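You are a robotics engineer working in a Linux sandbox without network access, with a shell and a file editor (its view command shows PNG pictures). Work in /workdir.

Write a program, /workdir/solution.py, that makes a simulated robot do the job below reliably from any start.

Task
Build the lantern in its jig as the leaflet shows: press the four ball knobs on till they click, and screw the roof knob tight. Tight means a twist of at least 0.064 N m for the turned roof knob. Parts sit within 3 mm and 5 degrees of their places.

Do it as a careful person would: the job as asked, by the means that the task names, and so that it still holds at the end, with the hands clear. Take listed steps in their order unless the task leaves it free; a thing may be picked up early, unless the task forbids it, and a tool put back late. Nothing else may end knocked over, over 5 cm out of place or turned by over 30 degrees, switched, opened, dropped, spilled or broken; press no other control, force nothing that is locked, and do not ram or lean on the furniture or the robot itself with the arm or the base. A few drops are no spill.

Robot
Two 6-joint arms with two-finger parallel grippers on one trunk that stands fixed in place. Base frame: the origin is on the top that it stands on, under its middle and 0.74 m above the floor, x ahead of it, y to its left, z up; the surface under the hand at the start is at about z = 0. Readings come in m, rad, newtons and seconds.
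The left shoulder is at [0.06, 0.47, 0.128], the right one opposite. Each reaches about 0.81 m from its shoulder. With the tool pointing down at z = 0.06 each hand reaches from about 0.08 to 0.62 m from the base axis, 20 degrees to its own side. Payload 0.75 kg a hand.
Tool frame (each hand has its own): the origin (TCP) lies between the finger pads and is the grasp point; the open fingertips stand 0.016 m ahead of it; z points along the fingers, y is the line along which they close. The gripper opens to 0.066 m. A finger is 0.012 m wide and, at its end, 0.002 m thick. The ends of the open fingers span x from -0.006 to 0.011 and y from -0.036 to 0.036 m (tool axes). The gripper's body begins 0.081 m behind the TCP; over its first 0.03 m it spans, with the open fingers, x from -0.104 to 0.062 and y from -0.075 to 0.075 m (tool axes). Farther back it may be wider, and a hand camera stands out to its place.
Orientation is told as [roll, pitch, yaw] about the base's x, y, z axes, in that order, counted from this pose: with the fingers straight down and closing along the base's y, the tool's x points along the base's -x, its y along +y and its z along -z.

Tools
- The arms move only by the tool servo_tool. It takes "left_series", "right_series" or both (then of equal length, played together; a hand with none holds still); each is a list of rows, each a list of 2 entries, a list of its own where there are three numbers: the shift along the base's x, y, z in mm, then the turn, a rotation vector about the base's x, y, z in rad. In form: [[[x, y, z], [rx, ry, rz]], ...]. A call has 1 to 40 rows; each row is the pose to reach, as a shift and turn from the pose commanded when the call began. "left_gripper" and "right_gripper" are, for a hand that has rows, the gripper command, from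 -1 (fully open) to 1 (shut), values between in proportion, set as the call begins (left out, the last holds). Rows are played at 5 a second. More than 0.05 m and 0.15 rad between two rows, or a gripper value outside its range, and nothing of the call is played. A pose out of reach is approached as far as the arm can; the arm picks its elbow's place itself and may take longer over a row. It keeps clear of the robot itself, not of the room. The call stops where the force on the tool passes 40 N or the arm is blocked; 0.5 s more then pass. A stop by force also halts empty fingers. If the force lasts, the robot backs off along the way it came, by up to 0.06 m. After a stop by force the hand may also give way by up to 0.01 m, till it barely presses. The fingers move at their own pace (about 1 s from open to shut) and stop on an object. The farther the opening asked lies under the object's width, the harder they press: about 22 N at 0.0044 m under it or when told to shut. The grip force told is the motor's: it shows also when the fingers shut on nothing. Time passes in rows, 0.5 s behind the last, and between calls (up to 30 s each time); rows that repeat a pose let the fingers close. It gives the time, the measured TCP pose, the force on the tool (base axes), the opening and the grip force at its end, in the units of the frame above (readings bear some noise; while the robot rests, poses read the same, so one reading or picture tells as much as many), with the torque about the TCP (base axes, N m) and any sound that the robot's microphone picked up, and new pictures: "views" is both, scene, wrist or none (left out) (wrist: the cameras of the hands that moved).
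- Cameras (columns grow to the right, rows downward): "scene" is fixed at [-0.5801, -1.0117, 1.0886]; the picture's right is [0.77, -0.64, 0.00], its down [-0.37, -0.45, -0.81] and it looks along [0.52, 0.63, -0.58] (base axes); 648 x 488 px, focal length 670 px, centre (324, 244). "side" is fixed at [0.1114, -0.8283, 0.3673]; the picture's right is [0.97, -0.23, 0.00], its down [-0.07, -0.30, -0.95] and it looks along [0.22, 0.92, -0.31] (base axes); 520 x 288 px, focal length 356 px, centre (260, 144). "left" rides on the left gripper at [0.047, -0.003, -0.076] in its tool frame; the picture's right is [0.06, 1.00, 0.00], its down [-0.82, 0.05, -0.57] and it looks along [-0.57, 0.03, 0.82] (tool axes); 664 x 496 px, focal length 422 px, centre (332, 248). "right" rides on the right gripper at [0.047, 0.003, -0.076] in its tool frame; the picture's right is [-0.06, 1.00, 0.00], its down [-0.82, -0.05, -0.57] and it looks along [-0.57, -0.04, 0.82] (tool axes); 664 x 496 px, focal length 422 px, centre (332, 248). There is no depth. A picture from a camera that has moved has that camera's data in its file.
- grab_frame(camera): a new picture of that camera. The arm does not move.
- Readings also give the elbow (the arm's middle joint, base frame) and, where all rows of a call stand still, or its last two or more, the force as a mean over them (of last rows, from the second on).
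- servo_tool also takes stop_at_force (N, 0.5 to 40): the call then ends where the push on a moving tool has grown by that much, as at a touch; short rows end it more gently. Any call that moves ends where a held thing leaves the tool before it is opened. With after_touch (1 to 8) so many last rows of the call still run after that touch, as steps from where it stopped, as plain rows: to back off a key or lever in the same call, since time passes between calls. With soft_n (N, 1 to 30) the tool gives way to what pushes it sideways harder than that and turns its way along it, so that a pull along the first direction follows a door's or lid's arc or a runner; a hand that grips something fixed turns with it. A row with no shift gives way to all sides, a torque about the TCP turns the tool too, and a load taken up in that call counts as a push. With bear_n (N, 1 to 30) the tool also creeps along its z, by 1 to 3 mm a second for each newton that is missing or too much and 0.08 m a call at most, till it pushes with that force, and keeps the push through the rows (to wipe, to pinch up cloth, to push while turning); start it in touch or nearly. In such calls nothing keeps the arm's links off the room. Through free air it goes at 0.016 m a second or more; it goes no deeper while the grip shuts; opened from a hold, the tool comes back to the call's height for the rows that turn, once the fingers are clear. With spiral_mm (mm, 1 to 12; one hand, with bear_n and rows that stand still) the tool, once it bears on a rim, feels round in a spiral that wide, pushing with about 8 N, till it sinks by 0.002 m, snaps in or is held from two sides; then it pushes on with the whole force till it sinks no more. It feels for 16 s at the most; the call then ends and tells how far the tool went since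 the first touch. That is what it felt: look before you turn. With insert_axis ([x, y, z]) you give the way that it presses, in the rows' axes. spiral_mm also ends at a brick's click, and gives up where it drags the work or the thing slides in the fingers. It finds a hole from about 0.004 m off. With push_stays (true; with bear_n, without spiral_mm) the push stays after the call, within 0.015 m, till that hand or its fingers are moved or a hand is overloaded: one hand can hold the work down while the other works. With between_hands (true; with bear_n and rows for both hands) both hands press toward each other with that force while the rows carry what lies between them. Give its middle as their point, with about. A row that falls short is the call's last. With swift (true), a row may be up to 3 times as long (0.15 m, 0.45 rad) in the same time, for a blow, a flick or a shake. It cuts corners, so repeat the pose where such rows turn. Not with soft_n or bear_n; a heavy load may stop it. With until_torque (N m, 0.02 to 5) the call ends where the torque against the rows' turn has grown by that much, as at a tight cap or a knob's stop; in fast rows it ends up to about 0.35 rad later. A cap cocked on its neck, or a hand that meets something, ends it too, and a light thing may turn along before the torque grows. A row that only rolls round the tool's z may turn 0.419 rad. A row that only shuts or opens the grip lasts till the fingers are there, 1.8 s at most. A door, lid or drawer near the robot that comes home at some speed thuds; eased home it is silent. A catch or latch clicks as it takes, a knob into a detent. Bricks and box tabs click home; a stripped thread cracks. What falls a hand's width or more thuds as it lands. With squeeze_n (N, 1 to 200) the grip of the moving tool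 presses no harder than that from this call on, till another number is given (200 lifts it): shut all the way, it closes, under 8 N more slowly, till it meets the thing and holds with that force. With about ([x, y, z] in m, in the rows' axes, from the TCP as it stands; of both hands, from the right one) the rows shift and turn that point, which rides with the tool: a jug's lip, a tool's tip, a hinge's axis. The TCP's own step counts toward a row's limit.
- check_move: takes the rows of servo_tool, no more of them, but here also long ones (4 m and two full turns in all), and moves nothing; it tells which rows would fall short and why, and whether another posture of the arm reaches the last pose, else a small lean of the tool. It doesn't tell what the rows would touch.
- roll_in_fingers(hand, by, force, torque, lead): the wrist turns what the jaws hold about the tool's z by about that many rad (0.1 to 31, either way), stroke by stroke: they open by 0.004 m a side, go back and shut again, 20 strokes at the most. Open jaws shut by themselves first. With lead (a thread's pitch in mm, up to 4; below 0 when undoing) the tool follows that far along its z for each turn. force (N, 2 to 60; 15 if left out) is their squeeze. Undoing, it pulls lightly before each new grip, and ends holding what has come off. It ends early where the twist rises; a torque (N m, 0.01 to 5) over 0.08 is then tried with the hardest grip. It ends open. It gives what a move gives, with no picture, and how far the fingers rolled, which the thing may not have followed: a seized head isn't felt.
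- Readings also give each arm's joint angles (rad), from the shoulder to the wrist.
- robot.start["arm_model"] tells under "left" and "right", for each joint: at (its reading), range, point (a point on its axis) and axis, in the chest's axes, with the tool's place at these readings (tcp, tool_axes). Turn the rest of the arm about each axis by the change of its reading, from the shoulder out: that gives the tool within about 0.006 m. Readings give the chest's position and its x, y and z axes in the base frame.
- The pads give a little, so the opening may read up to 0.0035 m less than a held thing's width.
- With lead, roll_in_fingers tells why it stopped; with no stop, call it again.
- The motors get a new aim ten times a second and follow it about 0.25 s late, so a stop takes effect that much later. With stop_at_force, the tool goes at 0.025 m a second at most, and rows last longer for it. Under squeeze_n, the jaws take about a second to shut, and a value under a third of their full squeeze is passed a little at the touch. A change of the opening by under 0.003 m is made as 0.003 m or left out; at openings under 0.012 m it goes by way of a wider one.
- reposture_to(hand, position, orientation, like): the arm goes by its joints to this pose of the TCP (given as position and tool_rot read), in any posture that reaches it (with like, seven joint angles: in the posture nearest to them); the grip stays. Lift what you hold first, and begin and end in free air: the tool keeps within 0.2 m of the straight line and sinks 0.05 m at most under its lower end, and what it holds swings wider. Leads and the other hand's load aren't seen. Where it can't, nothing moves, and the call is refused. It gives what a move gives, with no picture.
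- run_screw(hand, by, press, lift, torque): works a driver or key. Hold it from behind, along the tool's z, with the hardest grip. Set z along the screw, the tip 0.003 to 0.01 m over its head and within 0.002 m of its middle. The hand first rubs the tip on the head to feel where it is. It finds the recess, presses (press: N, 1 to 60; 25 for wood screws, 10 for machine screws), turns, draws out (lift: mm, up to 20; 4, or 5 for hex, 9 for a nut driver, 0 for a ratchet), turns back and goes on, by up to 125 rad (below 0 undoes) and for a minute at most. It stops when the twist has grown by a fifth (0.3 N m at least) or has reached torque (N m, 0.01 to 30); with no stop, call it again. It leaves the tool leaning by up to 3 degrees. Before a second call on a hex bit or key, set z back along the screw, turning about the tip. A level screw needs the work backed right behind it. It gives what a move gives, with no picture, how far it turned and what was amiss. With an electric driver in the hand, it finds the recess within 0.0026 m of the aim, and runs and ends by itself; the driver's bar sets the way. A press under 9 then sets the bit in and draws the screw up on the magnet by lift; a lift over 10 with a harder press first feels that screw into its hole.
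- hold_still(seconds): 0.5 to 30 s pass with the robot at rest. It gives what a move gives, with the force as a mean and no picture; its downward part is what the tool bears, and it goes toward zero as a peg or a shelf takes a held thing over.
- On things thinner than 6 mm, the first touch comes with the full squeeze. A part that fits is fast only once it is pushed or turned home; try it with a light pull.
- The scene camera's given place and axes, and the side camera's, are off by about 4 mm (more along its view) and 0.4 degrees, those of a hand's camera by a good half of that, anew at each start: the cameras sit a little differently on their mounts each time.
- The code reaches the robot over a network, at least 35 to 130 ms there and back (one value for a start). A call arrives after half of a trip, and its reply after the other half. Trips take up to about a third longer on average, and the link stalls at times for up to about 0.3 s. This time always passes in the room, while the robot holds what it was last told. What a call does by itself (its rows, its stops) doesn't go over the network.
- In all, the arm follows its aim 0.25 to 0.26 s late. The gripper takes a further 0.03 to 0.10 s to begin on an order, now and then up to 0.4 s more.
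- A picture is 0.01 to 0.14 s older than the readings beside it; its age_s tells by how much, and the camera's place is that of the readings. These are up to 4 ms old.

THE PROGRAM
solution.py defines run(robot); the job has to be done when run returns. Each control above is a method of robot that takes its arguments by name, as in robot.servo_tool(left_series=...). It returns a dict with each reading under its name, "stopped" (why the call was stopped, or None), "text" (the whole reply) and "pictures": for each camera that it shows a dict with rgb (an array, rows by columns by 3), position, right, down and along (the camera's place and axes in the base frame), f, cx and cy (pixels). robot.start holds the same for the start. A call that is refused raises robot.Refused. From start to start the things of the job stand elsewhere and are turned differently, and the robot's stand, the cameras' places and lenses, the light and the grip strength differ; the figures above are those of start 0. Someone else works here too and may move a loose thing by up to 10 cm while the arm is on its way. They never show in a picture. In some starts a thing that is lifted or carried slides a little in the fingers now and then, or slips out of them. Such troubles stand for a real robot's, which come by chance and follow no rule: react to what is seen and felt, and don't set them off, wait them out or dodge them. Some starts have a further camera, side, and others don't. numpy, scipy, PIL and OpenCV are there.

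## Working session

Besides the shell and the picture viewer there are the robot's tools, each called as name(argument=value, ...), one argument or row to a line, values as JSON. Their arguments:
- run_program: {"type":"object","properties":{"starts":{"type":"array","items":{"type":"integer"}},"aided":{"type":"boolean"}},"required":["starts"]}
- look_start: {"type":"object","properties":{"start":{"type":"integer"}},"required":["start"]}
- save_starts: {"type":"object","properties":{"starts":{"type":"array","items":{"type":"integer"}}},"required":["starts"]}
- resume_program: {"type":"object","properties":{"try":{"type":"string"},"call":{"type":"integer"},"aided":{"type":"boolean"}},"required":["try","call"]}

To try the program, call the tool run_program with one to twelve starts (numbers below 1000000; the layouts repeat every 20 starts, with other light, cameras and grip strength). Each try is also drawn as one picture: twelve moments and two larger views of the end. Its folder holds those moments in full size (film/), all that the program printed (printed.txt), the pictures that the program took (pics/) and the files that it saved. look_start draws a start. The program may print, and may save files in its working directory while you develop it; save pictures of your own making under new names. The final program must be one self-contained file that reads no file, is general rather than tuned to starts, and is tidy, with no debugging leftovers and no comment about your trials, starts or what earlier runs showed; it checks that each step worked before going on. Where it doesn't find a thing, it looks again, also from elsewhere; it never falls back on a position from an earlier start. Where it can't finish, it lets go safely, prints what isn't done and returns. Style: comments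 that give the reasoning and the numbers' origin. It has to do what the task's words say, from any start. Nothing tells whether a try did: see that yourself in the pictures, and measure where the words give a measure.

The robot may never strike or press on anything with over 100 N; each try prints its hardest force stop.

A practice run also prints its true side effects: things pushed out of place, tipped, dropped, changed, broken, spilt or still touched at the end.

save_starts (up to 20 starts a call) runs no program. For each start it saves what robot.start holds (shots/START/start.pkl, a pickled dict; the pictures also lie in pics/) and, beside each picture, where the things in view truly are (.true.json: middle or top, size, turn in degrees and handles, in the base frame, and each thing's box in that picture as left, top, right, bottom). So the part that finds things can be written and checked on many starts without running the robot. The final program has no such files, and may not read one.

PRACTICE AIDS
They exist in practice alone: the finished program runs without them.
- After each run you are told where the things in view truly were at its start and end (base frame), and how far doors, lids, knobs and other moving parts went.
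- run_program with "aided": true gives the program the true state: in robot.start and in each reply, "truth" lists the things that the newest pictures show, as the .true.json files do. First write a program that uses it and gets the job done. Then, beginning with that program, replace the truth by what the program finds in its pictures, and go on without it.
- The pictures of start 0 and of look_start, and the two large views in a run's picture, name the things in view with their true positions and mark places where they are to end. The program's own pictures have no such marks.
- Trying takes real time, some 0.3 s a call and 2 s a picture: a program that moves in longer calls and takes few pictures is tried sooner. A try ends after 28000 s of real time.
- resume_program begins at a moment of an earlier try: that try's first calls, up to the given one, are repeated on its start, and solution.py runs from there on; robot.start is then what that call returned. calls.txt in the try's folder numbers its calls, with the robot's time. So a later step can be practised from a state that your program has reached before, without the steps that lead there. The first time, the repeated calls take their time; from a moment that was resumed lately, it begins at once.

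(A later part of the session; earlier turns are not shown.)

View /workdir/v/m_scene_0.jpg

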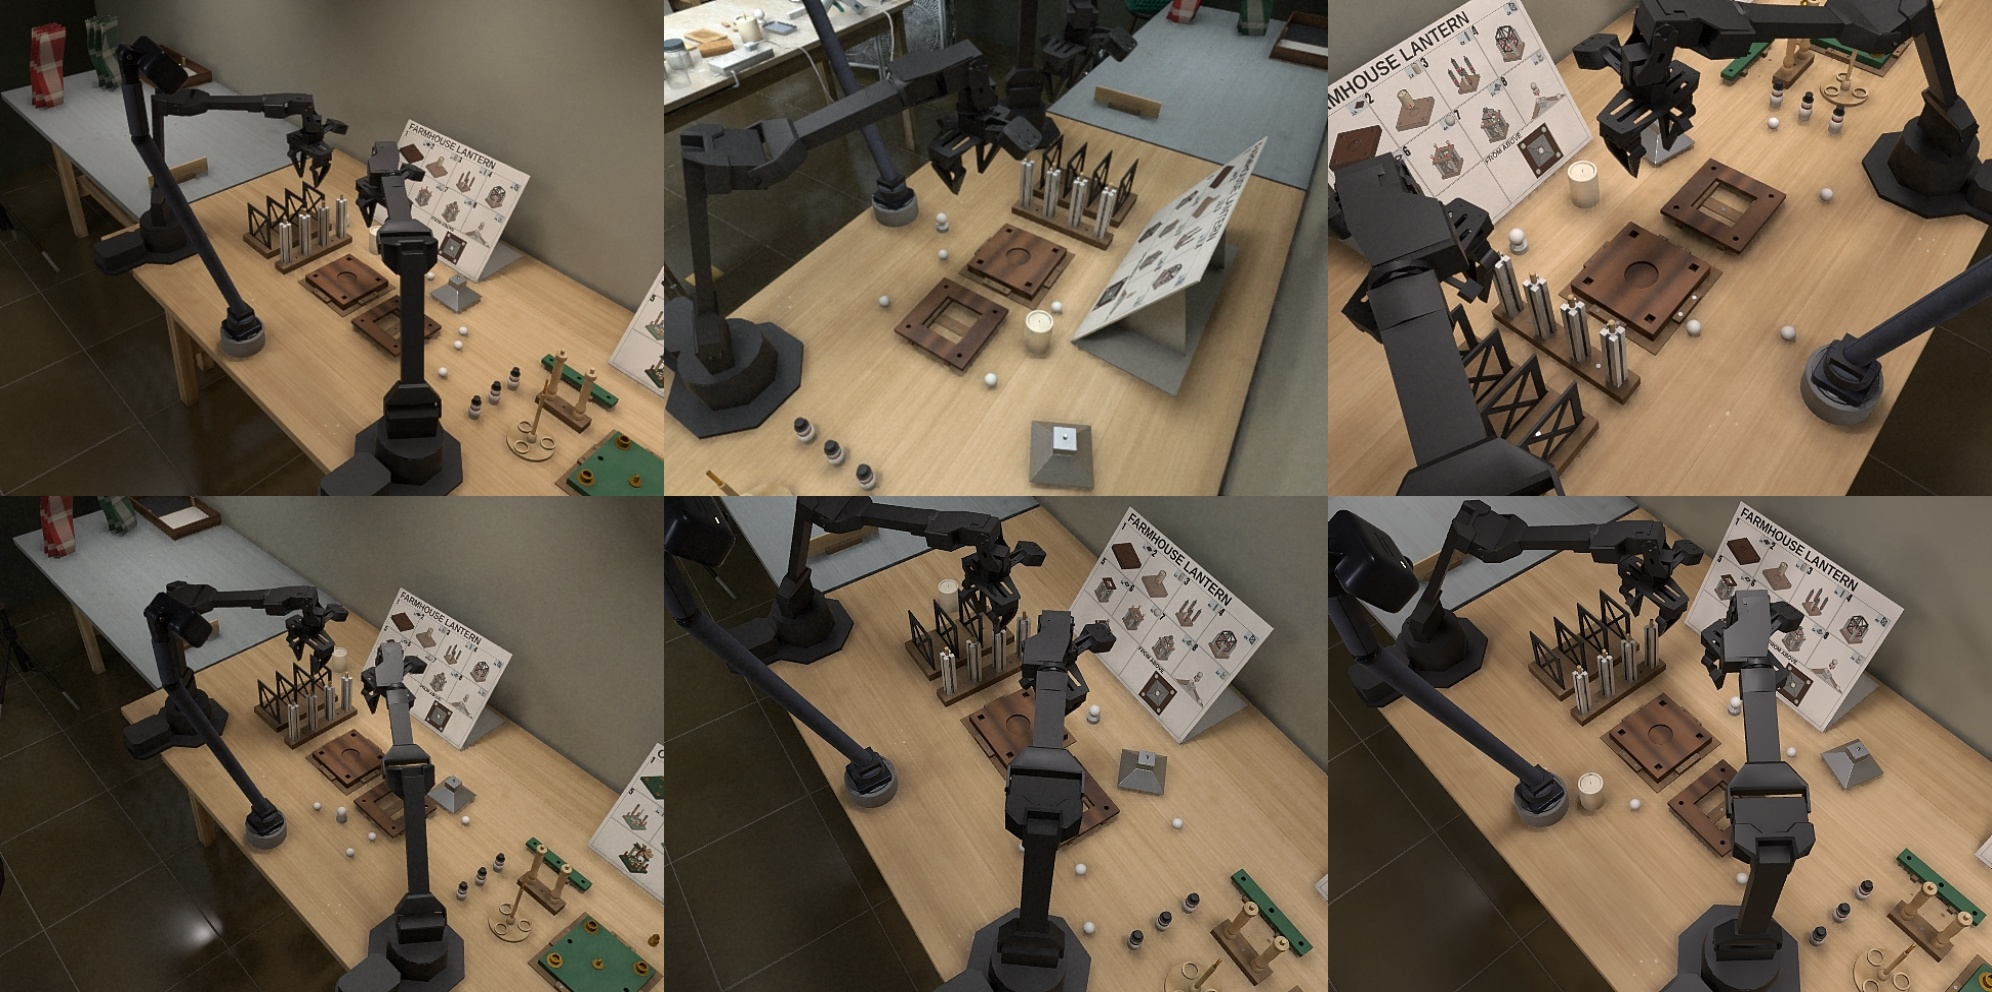

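```bash
cd /workdir; python3 -c "
import json,pickle
for s in range(20):
    T=json.load(open(f'shots/{s}/pics/000_scene.true.json'))['things']
    d=pickle.load(open(f'shots/{s}/start.pkl','rb'))
    print('==',s,d['left_position'],d['right_position'],list(d['pictures'])[3:], d['pictures']['scene']['position'], len(T))
    seen=set();o=''
    for t in T:
        if t['name'] in seen and t['name']!='ball knob': continue
        seen.add(t['name']); o+=f\" {t['name'].split()[0][:5]} {t['centre'][:2]}\"+(f\"@{t['yaw']}\" if t['name'][:3] in('tin','squ','cor') else '')
    print(o)
"
```

```text
== 0 [0.3602, 0.2107, 0.2174] [0.3416, -0.0861, 0.2168] ['side'] [-0.5801 -1.0117  1.0886] 16
 corne [0.247, 0.165]@-90.0 cross [0.247, 0.285] pilla [0.486, 0.073] squar [0.3, -0.19]@-90.0 tin [0.496, -0.2]@89.0 ball [0.409, -0.301] ball [0.365, -0.325] ball [0.503, -0.108] ball [0.276, -0.361] turne [0.496, 0.222]
== 1 [0.2878, 0.2048, 0.2963] [0.2777, -0.0792, 0.2569] ['side'] [ 0.6487 -0.597   0.7286] 16
 corne [0.247, 0.165]@-90.0 cross [0.247, 0.285] pilla [0.449, -0.138] squar [0.3, -0.19]@-90.0 tin [0.576, -0.295]@27.0 ball [0.178, -0.058] ball [0.443, -0.054] ball [0.422, -0.25] ball [0.161, -0.22] turne [0.122, 0.013]
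== 2 [0.3472, 0.2966, 0.2446] [0.3486, -0.0546, 0.2158] ['side'] [-0.0403  0.4713  0.8131] 16
 corne [0.247, 0.165]@-90.0 cross [0.247, 0.285] pilla [0.502, -0.079] squar [0.3, -0.19]@-90.0 tin [0.481, -0.262]@74.0 ball [0.337, -0.422] ball [0.211, 0.033] ball [0.175, -0.314] ball [0.096, -0.036] turne [0.517, 0.066]
== 3 [0.2911, 0.2009, 0.2689] [0.3518, -0.031, 0.2172] ['side'] [-0.5234 -0.9191  1.3629] 16
 corne [0.247, 0.215]@-90.0 cross [0.247, 0.335] pilla [0.553, 0.396] squar [0.3, -0.14]@-90.0 tin [0.442, -0.202]@-176.0 ball [0.408, -0.285] ball [0.145, -0.016] ball [0.191, -0.176] ball [0.119, -0.18] turne [0.173, -0.082]
== 4 [0.3386, 0.097, 0.2164] [0.3204, -0.1456, 0.217] ['side'] [-0.1572 -0.7258  1.1881] 16
 corne [0.247, 0.115]@-90.0 cross [0.247, 0.235] pilla [0.384, 0.358] squar [0.3, -0.24]@-90.0 tin [0.473, -0.263]@136.0 ball [0.19, -0.467] ball [0.18, -0.277] ball [0.456, -0.391] ball [0.243, -0.37] turne [0.473, -0.1]
== 5 [0.3444, 0.0742, 0.2161] [0.2929, -0.1981, 0.295] ['side'] [-0.2659 -0.6229  1.1807] 16
 corne [0.197, 0.115]@-90.0 cross [0.197, 0.235] pilla [0.079, -0.056] squar [0.25, -0.24]@-90.0 tin [0.517, -0.341]@72.0 ball [0.13, -0.122] ball [0.175, -0.367] ball [0.446, -0.241] ball [0.385, -0.202] turne [0.439, -0.087]
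== 6 [0.3445, 0.41, 0.3167] [0.3959, -0.4709, 0.2037] ['side'] [-0.209  -0.5048  0.886 ] 16
 corne [0.197, 0.265]@-90.0 cross [0.197, 0.385] pilla [0.077, 0.15] squar [0.25, -0.09]@-90.0 tin [0.445, -0.095]@-94.0 ball [0.307, -0.284] ball [0.113, -0.153] ball [0.504, 0.054] ball [0.297, -0.222] turne [0.425, 0.121]
== 7 [0.34, 0.0929, 0.2163] [0.2889, -0.2037, 0.3071] ['side'] [0.6678 1.0085 0.9037] 16
 corne [0.247, 0.165]@-90.0 cross [0.247, 0.285] pilla [0.598, 0.333] squar [0.3, -0.19]@-90.0 tin [0.454, -0.159]@-14.0 ball [0.504, -0.277] ball [0.429, -0.391] ball [0.053, -0.322] ball [0.289, -0.31] turne [0.434, -0.333]
== 8 [0.3463, 0.064, 0.2163] [0.3522, -0.2231, 0.2175] ['side'] [-0.5312 -0.9503  1.2813] 16
 corne [0.247, 0.115]@-90.0 cross [0.247, 0.235] pilla [0.486, 0.023] squar [0.3, -0.24]@-90.0 tin [0.471, -0.204]@96.0 ball [0.421, -0.289] ball [0.296, -0.414] ball [0.39, -0.381] ball [0.463, -0.331] turne [0.186, -0.163]
== 9 [0.3362, 0.1045, 0.2165] [0.3657, -0.2001, 0.2174] ['side'] [-0.331  -1.0976  1.2426] 16
 corne [0.247, 0.115]@-90.0 cross [0.247, 0.235] pilla [0.501, -0.129] squar [0.3, -0.24]@-90.0 tin [0.54, -0.347]@-85.0 ball [0.467, -0.244] ball [0.336, -0.365] ball [0.229, -0.376] ball [0.425, -0.374] turne [0.168, -0.092]
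== 10 [0.331, 0.1209, 0.2168] [0.327, -0.1305, 0.2168] ['side'] [-0.2656  0.4674  0.5917] 16
 corne [0.247, 0.165]@-90.0 cross [0.247, 0.285] pilla [0.47, 0.047] squar [0.3, -0.19]@-90.0 tin [0.458, -0.198]@-102.0 ball [0.4, -0.377] ball [0.49, -0.098] ball [0.32, -0.336] ball [0.156, -0.288] turne [0.59, -0.251]
== 11 [0.3647, 0.2023, 0.2176] [0.328, -0.1292, 0.2173] ['side'] [0.5861 0.5815 0.771 ] 16
 corne [0.247, 0.165]@-90.0 cross [0.247, 0.285] pilla [0.539, 0.261] squar [0.3, -0.19]@-90.0 tin [0.453, -0.154]@156.0 ball [0.508, -0.245] ball [0.281, -0.333] ball [0.37, -0.326] ball [0.418, -0.318] turne [0.475, 0.096]
== 12 [0.3109, 0.3634, 0.3261] [0.3954, -0.4695, 0.2033] ['side'] [-0.0992 -0.5199  0.9814] 16
 corne [0.197, 0.265]@-90.0 cross [0.197, 0.385] pilla [0.374, 0.518] squar [0.25, -0.09]@-90.0 tin [0.385, -0.278]@-161.0 ball [0.201, -0.256] ball [0.113, -0.044] ball [0.136, 0.032] ball [0.454, -0.067] turne [0.46, 0.117]
== 13 [0.3393, 0.0939, 0.2164] [0.3732, -0.186, 0.2173] ['side'] [-0.1762 -0.6978  1.2118] 16
 corne [0.247, 0.115]@-90.0 cross [0.247, 0.235] pilla [0.499, 0.048] squar [0.3, -0.24]@-90.0 tin [0.536, -0.371]@81.0 ball [0.179, -0.27] ball [0.089, -0.262] ball [0.52, -0.258] ball [0.485, -0.13] turne [0.185, -0.133]
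== 14 [0.3733, 0.1855, 0.217] [0.3303, -0.1232, 0.217] ['side'] [ 0.1459 -0.4693  0.8696] 16
 corne [0.247, 0.165]@-90.0 cross [0.247, 0.285] pilla [0.508, 0.081] squar [0.3, -0.19]@-90.0 tin [0.465, -0.286]@-130.0 ball [0.149, -0.084] ball [0.528, -0.134] ball [0.536, -0.057] ball [0.498, 0.002] turne [0.483, -0.078]
== 15 [0.3549, 0.2649, 0.2183] [0.3436, -0.0811, 0.2163] ['side'] [ 0.5844 -0.4603  0.861 ] 16
 corne [0.247, 0.215]@-90.0 cross [0.247, 0.335] pilla [0.507, -0.034] squar [0.3, -0.14]@-90.0 tin [0.47, -0.211]@-80.0 ball [0.183, 0.09] ball [0.391, -0.299] ball [0.431, -0.052] ball [0.273, -0.376] turne [0.467, 0.119]
== 16 [0.3961, 0.3002, 0.2179] [0.3501, -0.0453, 0.2153] ['side'] [-0.0852  0.3988  0.9121] 16
 corne [0.247, 0.165]@-90.0 cross [0.247, 0.285] pilla [0.17, 0.09] squar [0.3, -0.19]@-90.0 tin [0.471, -0.182]@100.0 ball [0.294, -0.399] ball [0.082, -0.06] ball [0.383, -0.315] ball [0.452, 0.056] turne [0.53, 0.034]
== 17 [0.3064, 0.1759, 0.25] [0.3495, -0.0497, 0.2153] ['side'] [-0.0254 -0.7667  1.0674] 16
 corne [0.247, 0.165]@-90.0 cross [0.247, 0.285] pilla [0.421, -0.166] squar [0.3, -0.19]@-90.0 tin [0.506, -0.284]@25.0 ball [0.217, -0.354] ball [0.452, -0.017] ball [0.514, -0.013] ball [0.443, -0.077] turne [0.17, -0.005]
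== 18 [0.3629, 0.2061, 0.2175] [0.3417, -0.0898, 0.216] ['side'] [-0.1879  0.4121  0.8405] 16
 corne [0.247, 0.165]@-90.0 cross [0.247, 0.285] pilla [0.169, 0.017] squar [0.3, -0.19]@-90.0 tin [0.504, -0.236]@-12.0 ball [0.342, -0.316] ball [0.104, -0.24] ball [0.397, -0.412] ball [0.273, -0.427] turne [0.471, 0.05]
== 19 [0.3248, 0.1377, 0.2377] [0.2678, -0.1063, 0.2736] ['side'] [ 0.609  -0.426   0.9321] 16
 corne [0.247, 0.115]@-90.0 cross [0.247, 0.235] pilla [0.474, -0.05] squar [0.3, -0.24]@-90.0 tin [0.491, -0.233]@160.0 ball [0.19, -0.03] ball [0.108, -0.341] ball [0.553, -0.333] ball [0.105, -0.23] turne [0.529, 0.059]
```

View /workdir/v/m_scene_6.jpg

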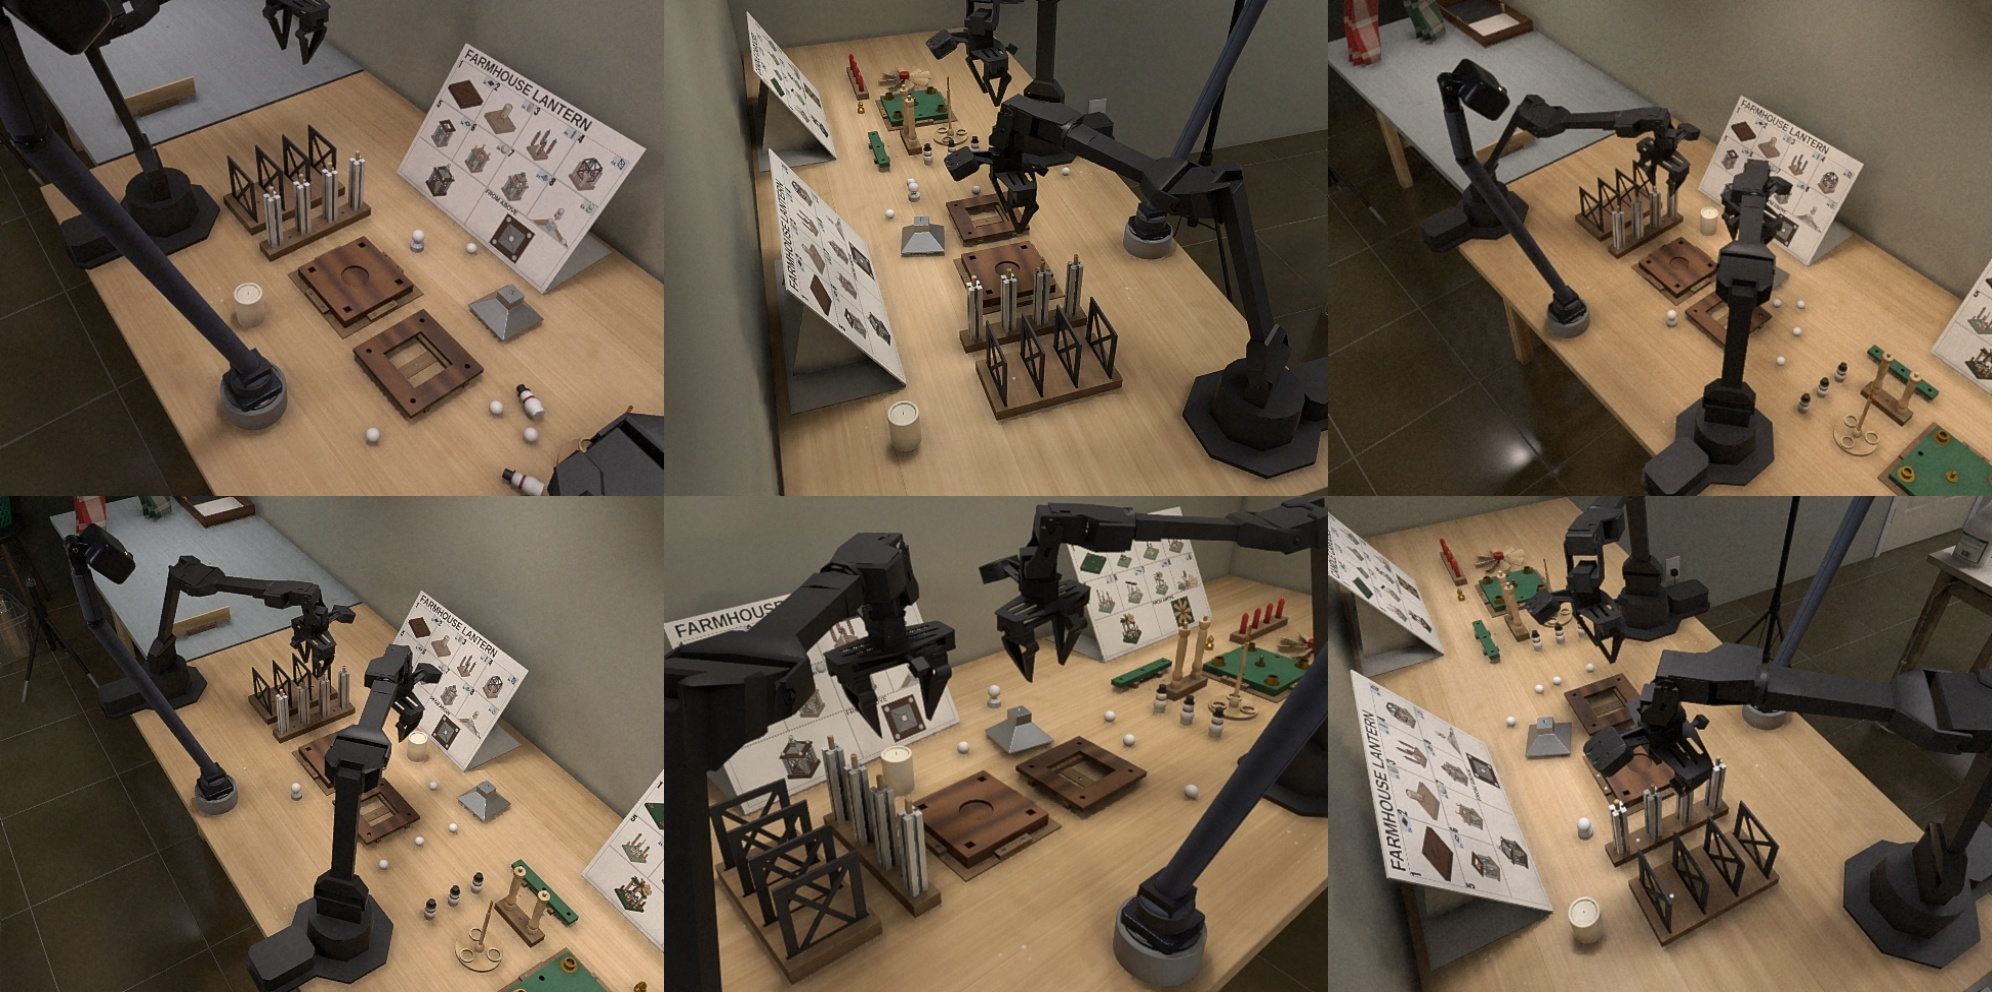

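View /workdir/v/m_scene_12.jpg

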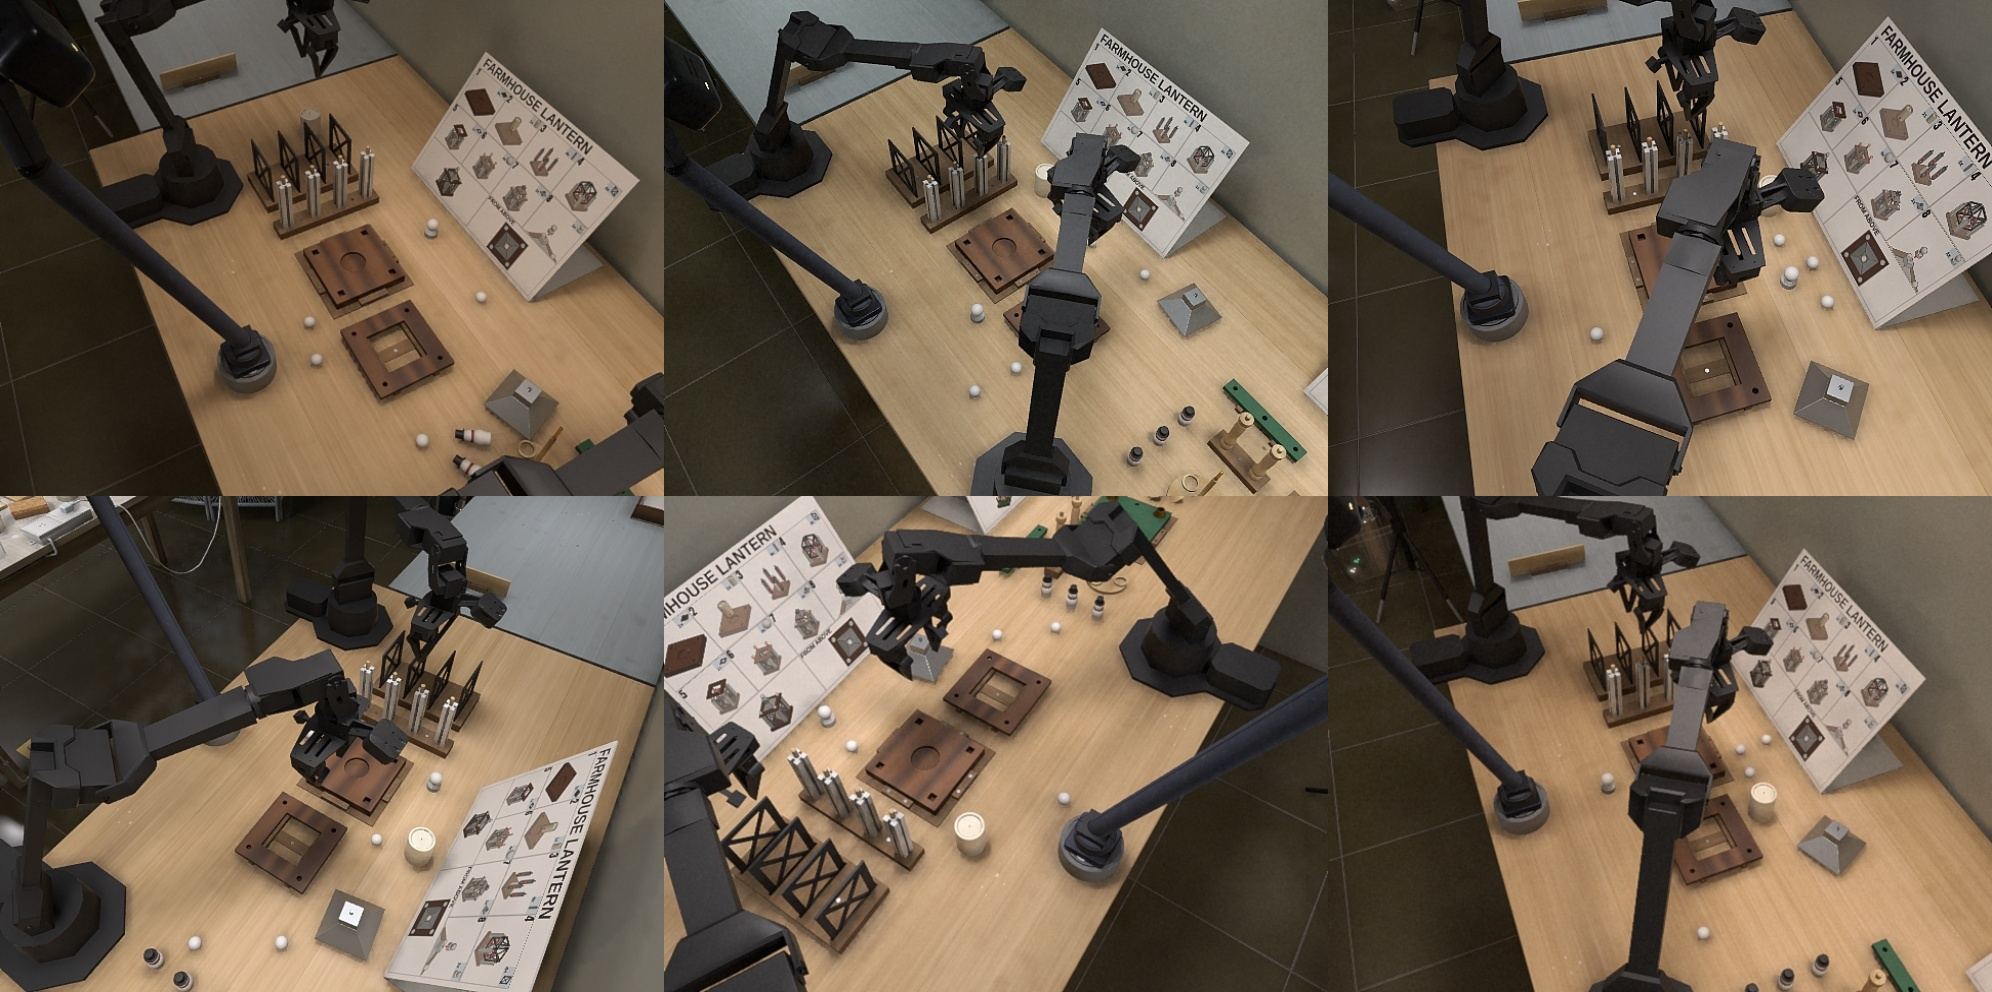

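look_start(
  start=2,
)

```text
clock: 0.0
left_position: [0.3472, 0.2966, 0.2446]
left_tool_rot: [0.005, 0.012, -0.002]
left_wrist_force: [-1.0, 0.0, -0.7]
left_moment: [0.0, -0.07, 0.0]
left_grip_width: 0.066
left_grip_force: 0.1
left_joint angles: [0.543, -0.07, 0.0, 1.597, 0.002, 1.628, 0.539]
left_elbow: [0.093, 0.4502, 0.4311]
right_position: [0.3486, -0.0546, 0.2158]
right_tool_rot: [-0.014, 0.012, 0.004]
right_wrist_force: [-0.3, -0.9, -0.2]
right_moment: [0.05, -0.09, -0.01]
right_grip_width: 0.066
right_grip_force: 0.0
right_joint angles: [0.963, 0.6, 0.0, 0.723, 0.002, 1.838, 0.958]
right_elbow: [0.1849, -0.291, 0.342]
chest position: [-0.0001, -0.0, 0.128]
chest axes: [[1.0, 0.0, 0.0], [0.0, 1.0, 0.0], [0.0, 0.0, 1.0]]
pictures: runs/002_start2/pics/000_scene.png, runs/002_start2/pics/000_right.png, runs/002_start2/pics/000_left.png, runs/002_start2/pics/000_side.png
```

```bash
cd /workdir; python3 -c "
import cv2,numpy as np
i=cv2.imread('shots/2/pics/000_scene.png')[0:230,0:280]
j=cv2.imread('shots/6/pics/000_scene.png')[40:300,380:640]
a=cv2.resize(i,None,fx=4,fy=4,interpolation=cv2.INTER_CUBIC)
b=cv2.resize(j,(920,920),interpolation=cv2.INTER_CUBIC)
cv2.imwrite('v/a.png',np.hstack([a,b]))
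"
```

```text
(no output)
```

View /workdir/v/a.png

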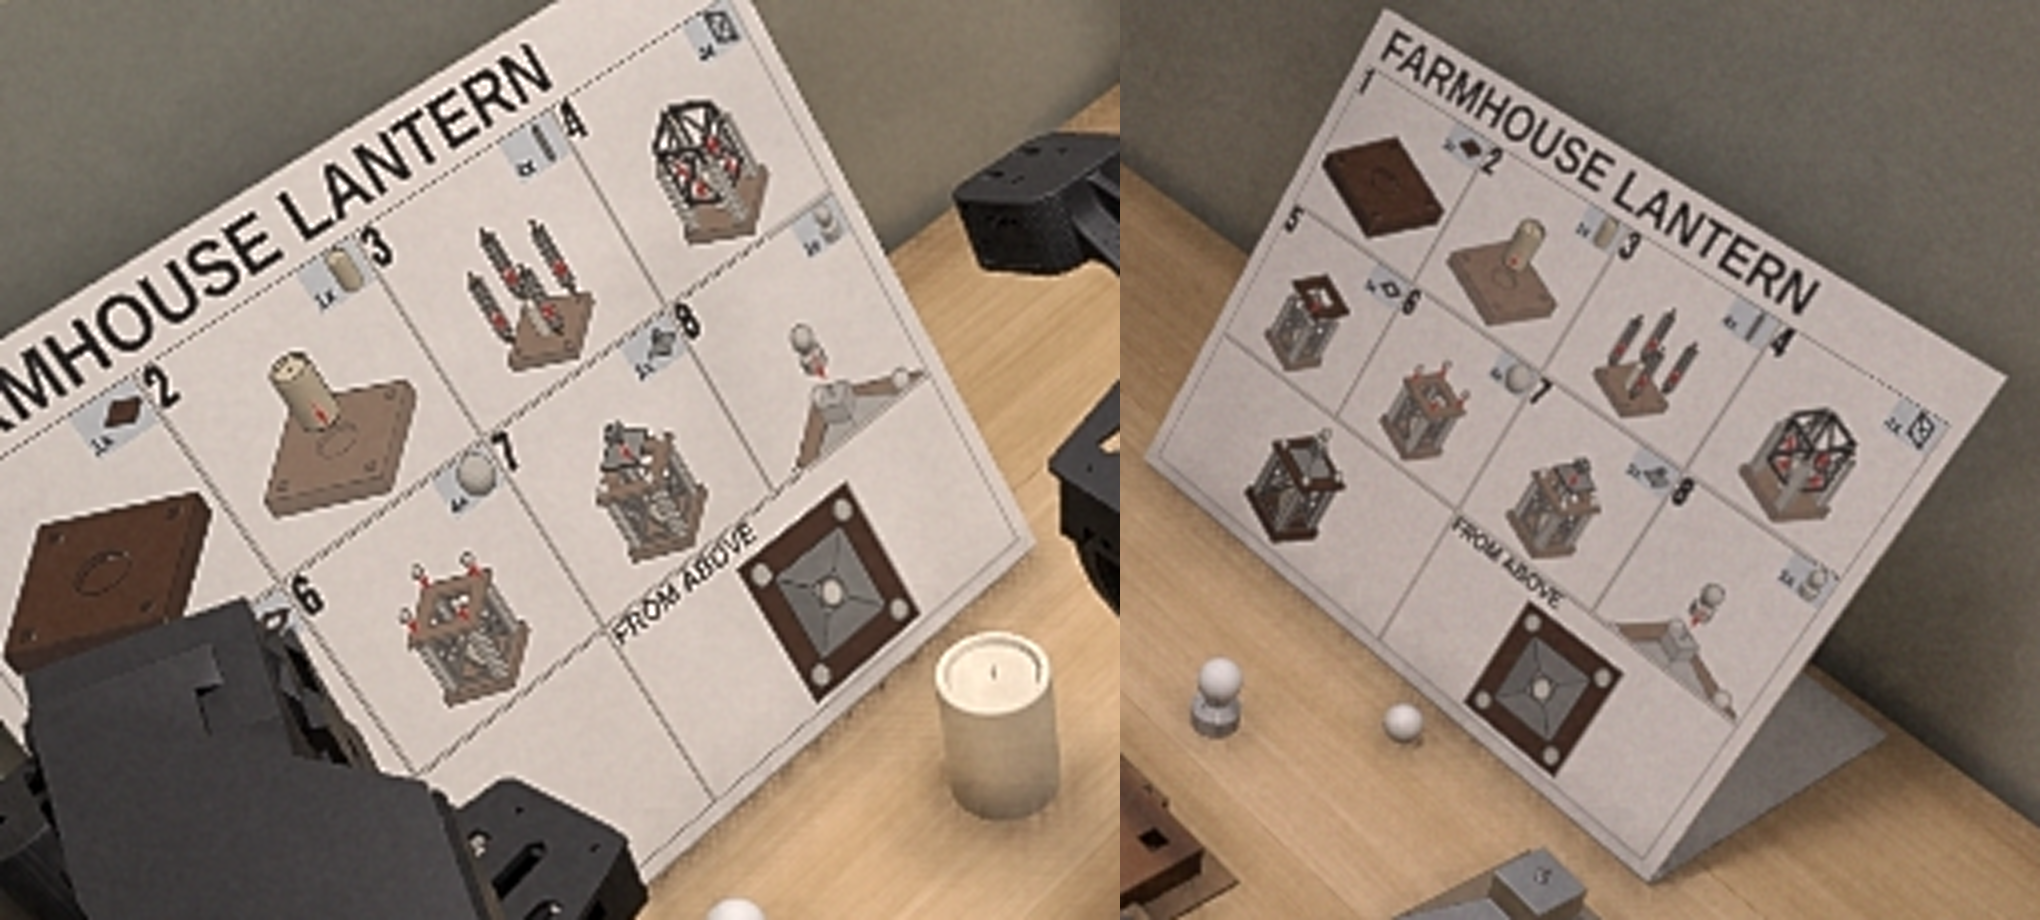

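```bash
cd /workdir; ls -R runs; python3 -c "
import cv2,numpy as np
ims=[cv2.resize(cv2.imread(f'runs/002_start2/pics/000_{c}.png'),(996,744),interpolation=cv2.INTER_CUBIC) for c in ['scene','side','left','right']]
cv2.imwrite('v/a.jpg',np.vstack([np.hstack(ims[:2]),np.hstack(ims[2:])]))
"
```

```text
runs:
002_start2

runs/002_start2:
pics

runs/002_start2/pics:
000_left.json
000_left.png
000_right.json
000_right.png
000_scene.json
000_scene.png
000_side.json
000_side.png
```

View /workdir/v/a.jpg

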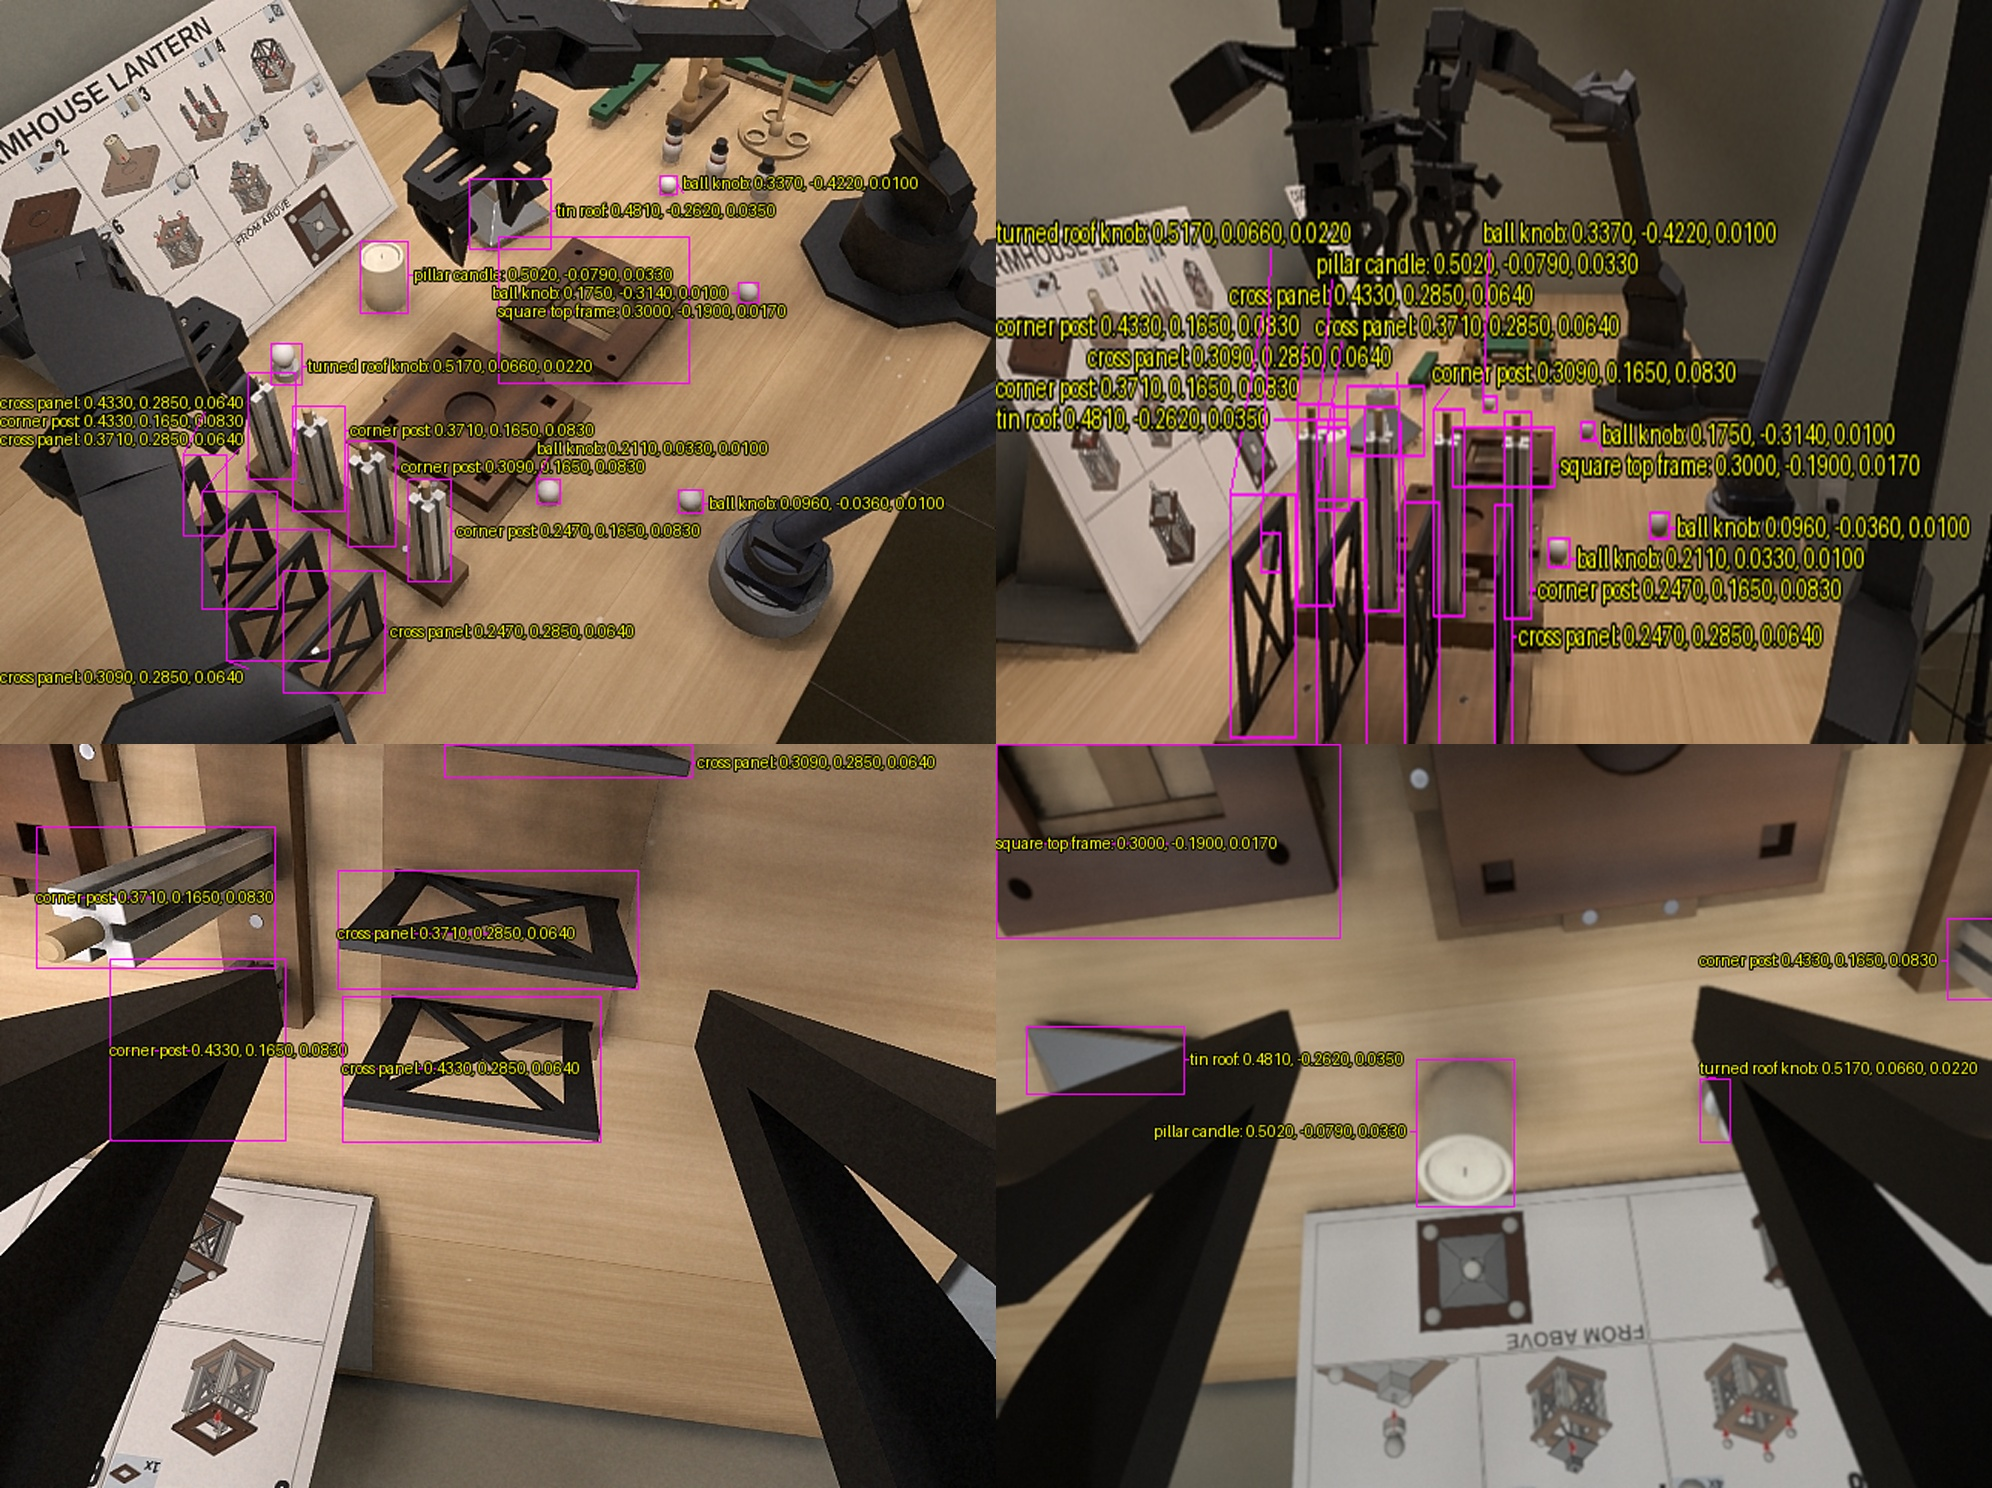

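```bash
mkdir -p /workdir/dev; cd /workdir; cat > dev/xlib.py <<'EOF'
import numpy as np, pickle, time, os
from scipy.spatial.transform import Rotation as Rot
R0=np.diag([-1.,1,-1])
def pose(r,h):
    return np.array(r[h+'_position']), Rot.from_euler('xyz',r[h+'_tool_rot']).as_matrix()@R0
def RZ(a): return Rot.from_euler('z',a,degrees=True).as_matrix()
def RY(a): return Rot.from_euler('y',a,degrees=True).as_matrix()
def RX(a): return Rot.from_euler('x',a,degrees=True).as_matrix()
class X:
    def __init__(s,robot):
        s.r=robot; s.last=robot.start; s.log=[('start',{},robot.start)]
    def call(s,name,**k):
        r=getattr(s.r,name)(**k)
        s.log.append((name,k,r))
        if 'left_position' in r: s.last=r
        return r
    def pose(s,h): return pose(s.last,h)
    def go(s,h,p,R,grip=None,step=0.03,hold=2,**k):
        p0,Ra=s.pose(h)
        d=np.array(p)-p0; w=Rot.from_matrix(R@Ra.T).as_rotvec()
        n=int(max(1,np.ceil(np.linalg.norm(d)/step),np.ceil(np.linalg.norm(w)/0.13)))
        rows=[[list(d*1000*i/n),list(w*i/n)] for i in range(1,n+1)]
        rows+= [rows[-1]]*hold
        a={h+'_series':rows}
        if grip is not None: a[h+'_gripper']=grip
        return s.call('servo_tool',**a,**k)
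    def rel(s,h,d,w=(0,0,0),n=1,hold=2,grip=None,**k):
        d=np.array(d,float);w=np.array(w,float)
        rows=[[list(d*i/n),list(w*i/n)] for i in range(1,n+1)]
        rows+= [rows[-1]]*hold
        a={h+'_series':rows}
        if grip is not None: a[h+'_gripper']=grip
        return s.call('servo_tool',**a,**k)
    def pic(s,c): return s.call('grab_frame',camera=c)
    def save(s,n='log.pkl'):
        pickle.dump(s.log,open(n,'wb'))
EOF
cat > solution.py <<'EOF'
import sys,os,time
sys.path.insert(0,'/workdir/dev')
print(os.getcwd(), os.listdir('.'), os.cpu_count())
EOF
cat dev/xlib.py >> solution.py; cat >> solution.py <<'EOF'
def run(robot):
    print(os.path.exists('/workdir/dev/xlib.py'))
    x=X(robot)
    try:
        t=time.time()
        r=x.go('left',[0.3,0.30,0.26],R0); print(r['text'], list(r)); print(time.time()-t)
        r=x.pic('left'); print(r['text'],list(r)); print(time.time()-t)
        for p,R in [([0.25,-0.02,0.16],R0),([0.27,0.0,0.10],R0),([0.30,0.0,0.06],R0),([0.32,-0.06,0.14],RZ(90)@R0),([0.32,-0.04,0.08],RZ(90)@R0),
                    ([0.28,-0.05,0.12],RZ(45)@R0),([0.26,-0.12,0.14],R0),([0.24,-0.19,0.12],R0),([0.30,-0.24,0.12],RZ(90)@R0),([0.30,-0.30,0.08],RZ(60)@RY(-25)@R0),
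                    ([0.30,-0.24,0.16],RZ(30)@R0),([0.42,-0.22,0.14],RZ(30)@R0),([0.42,-0.25,0.09],RZ(30)@RY(-25)@R0),([0.3,-0.25,0.25],R0)]:
            r=x.go('right',p,R); print(p,r['right_position'],r['right_tool_rot'],r['stopped'],r['right_wrist_force'],r['clock'])
            x.pic('right')
        x.pic('scene');x.pic('side')
        for p,R in [([0.2,0.22,0.24],R0),([0.34,0.30,0.24],RZ(-90)@R0),([0.3,0.1,0.23],RZ(-90)@R0),([0.25,0.03,0.21],RZ(-30)@R0),([0.25,0.02,0.14],RZ(0)@R0),([0.27,0.0,0.10],R0),([0.25,0.03,0.22],R0)]:
            r=x.go('left',p,R); print(p,r['left_position'],r['left_tool_rot'],r['stopped'],r['left_wrist_force'],r['clock'])
            x.pic('left')
        print(r['text'])
        print(time.time()-t)
    finally:
        x.save()
EOF
```

```text
(no output)
```

run_program(
  starts=[0],
  aided=true,
)

```text
start 0: the program ran to its end; ended at 50 s after 46 calls; force stops 0; side effects: none; picture: runs/003_start0/film.png
truly, at the start (base frame, m): corner post middle [0.247, 0.165, 0.083], turned -90.0 degrees; cross panel middle [0.247, 0.285, 0.064], turned -90.0 degrees; corner post middle [0.309, 0.165, 0.083], turned -90.0 degrees; cross panel middle [0.309, 0.285, 0.064], turned -90.0 degrees; corner post middle [0.371, 0.165, 0.083], turned -90.0 degrees; cross panel middle [0.371, 0.285, 0.064], turned -90.0 degrees; corner post middle [0.433, 0.165, 0.083], turned -90.0 degrees; cross panel middle [0.433, 0.285, 0.064], turned -90.0 degrees; pillar candle middle [0.486, 0.073, 0.033], turned -160.0 degrees; square top frame middle [0.3, -0.19, 0.017], turned -90.0 degrees; tin roof middle [0.496, -0.2, 0.035], turned 89.0 degrees; ball knob middle [0.409, -0.301, 0.01], turned -145.0 degrees; ball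 knob middle [0.365, -0.325, 0.01], turned 97.0 degrees; ball knob middle [0.503, -0.108, 0.01], turned -66.0 degrees; ball knob middle [0.276, -0.361, 0.01], turned -119.0 degrees; turned roof knob middle [0.496, 0.222, 0.022], turned 144.0 degrees
truly, at the end (base frame, m): corner post middle [0.247, 0.165, 0.083], turned -90.0 degrees; cross panel middle [0.247, 0.285, 0.064], turned -90.0 degrees; corner post middle [0.309, 0.165, 0.083], turned -90.0 degrees; cross panel middle [0.309, 0.285, 0.064], turned -90.0 degrees; corner post middle [0.371, 0.165, 0.083], turned -90.0 degrees; cross panel middle [0.371, 0.285, 0.064], turned -90.0 degrees; corner post middle [0.433, 0.165, 0.083], turned -90.0 degrees; cross panel middle [0.433, 0.285, 0.064], turned -90.0 degrees; pillar candle middle [0.486, 0.073, 0.033], turned -160.0 degrees; square top frame middle [0.3, -0.19, 0.017], turned -90.0 degrees; tin roof middle [0.523, -0.285, 0.035], turned 93.0 degrees; ball knob middle [0.409, -0.301, 0.01], turned -145.0 degrees; ball knob middle [0.365, -0.325, 0.01], turned 97.0 degrees; ball knob middle [0.503, -0.108, 0.01], turned -66.0 degrees; ball knob middle [0.276, -0.361, 0.01], turned -119.0 degrees; turned roof knob middle [0.496, 0.222, 0.022], turned 144.0 degrees
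.0, -3.9] 10.7
[0.32, -0.04, 0.08] [0.3227, -0.0417, 0.0955] [-0.011, -0.024, 1.572] None [0.1, 1.6, 4.0] 12.1
[0.28, -0.05, 0.12] [0.2815, -0.0485, 0.1067] [-0.019, 0.017, 0.787] None [6.6, 11.2, -0.5] 14.6
[0.26, -0.12, 0.14] [0.2579, -0.1185, 0.1448] [-0.014, -0.014, 0.008] None [5.2, 9.5, -0.1] 17.0
[0.24, -0.19, 0.12] [0.2389, -0.1938, 0.1246] [-0.001, -0.005, -0.009] None [4.3, 8.5, 0.4] 18.6
[0.3, -0.24, 0.12] [0.2994, -0.2397, 0.1232] [0.035, 0.003, 1.569] None [-4.9, -4.5, -2.7] 22.3
[0.3, -0.3, 0.08] [0.2993, -0.3002, 0.0791] [0.002, -0.431, 1.043] None [7.1, 3.6, -1.1] 24.5
[0.3, -0.24, 0.16] [0.3, -0.2399, 0.1612] [-0.016, -0.003, 0.527] None [-4.6, -6.7, -2.9] 26.8
[0.42, -0.22, 0.14] [0.4208, -0.2184, 0.1381] [0.005, 0.002, 0.527] None [-8.6, -5.4, -2.9] 28.8
[0.42, -0.25, 0.09] [0.4204, -0.2509, 0.0836] [0.0, -0.417, 0.525] None [8.2, 4.8, -1.7] 30.7
[0.3, -0.25, 0.25] [0.3037, -0.2491, 0.2505] [-0.026, -0.014, 0.0] None [0.7, 0.7, -5.0] 33.1
[0.2, 0.22, 0.24] [0.2003, 0.2231, 0.2419] [-0.002, -0.007, 0.001] None [3.5, -2.9, 4.6] 35.3
[0.34, 0.3, 0.24] [0.3381, 0.3013, 0.2355] [-0.025, 0.002, -1.578] None [-5.8, 2.6, -3.8] 39.0
[0.3, 0.1, 0.23] [0.3017, 0.1006, 0.2283] [0.003, 0.004, -1.566] None [-5.1, 9.4, -5.5] 41.4
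[0.25, 0.03, 0.21] [0.2479, 0.0307, 0.2113] [0.023, -0.002, -0.527] None [-4.1, 12.1, -4.6] 44.3
[0.25, 0.02, 0.14] [0.2506, 0.0195, 0.1441] [0.004, -0.007, -0.004] None [-0.4, -0.9, 3.5] 46.3
[0.27, 0.0, 0.1] [0.2683, 0.0022, 0.097] [0.006, 0.0, 0.005] None [-4.7, 11.1, 0.1] 47.8
[0.25, 0.03, 0.22] [0.2551, 0.0265, 0.2082] [0.021, 0.012, 0.002] None [0.7, -0.2, -4.7] 49.8
clock: 49.8
left_position: [0.2551, 0.0265, 0.2082]
left_tool_rot: [0.021, 0.012, 0.002]
left_wrist_force: [0.7, -0.2, -4.7]
left_mean force: [1.26, -2.04, -4.13]
left_moment: [-0.16, -0.23, 0.03]
left_grip_width: 0.066
left_grip_force: 0.0
left_joint angles: [1.155, 0.483, 0.0, 0.946, 0.003, 1.735, 1.157]
left_elbow: [0.1379, 0.2938, 0.3661]
right_position: [0.3033, -0.2486, 0.254]
right_tool_rot: [-0.019, -0.019, 0.0]
right_wrist_force: [1.2, 1.1, -1.6]
right_mean force: [2.14, 1.71, -1.14]
right_moment: [0.03, -0.09, 0.02]
right_grip_width: 0.066
right_grip_force: 0.0
right_joint angles: [0.754, -0.099, 0.0, 1.599, -0.026, 1.642, 0.752]
right_elbow: [0.082, -0.4502, 0.4321]
left joints allow a turn about the tool's z of: [4.189, -1.745]
chest position: [0.0, 0.0001, 0.1281]
chest axes: [[1.0, 0.0, 0.0], [0.0, 1.0, 0.0], [0.0, 0.0, 1.0]]
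62.03204941749573
```

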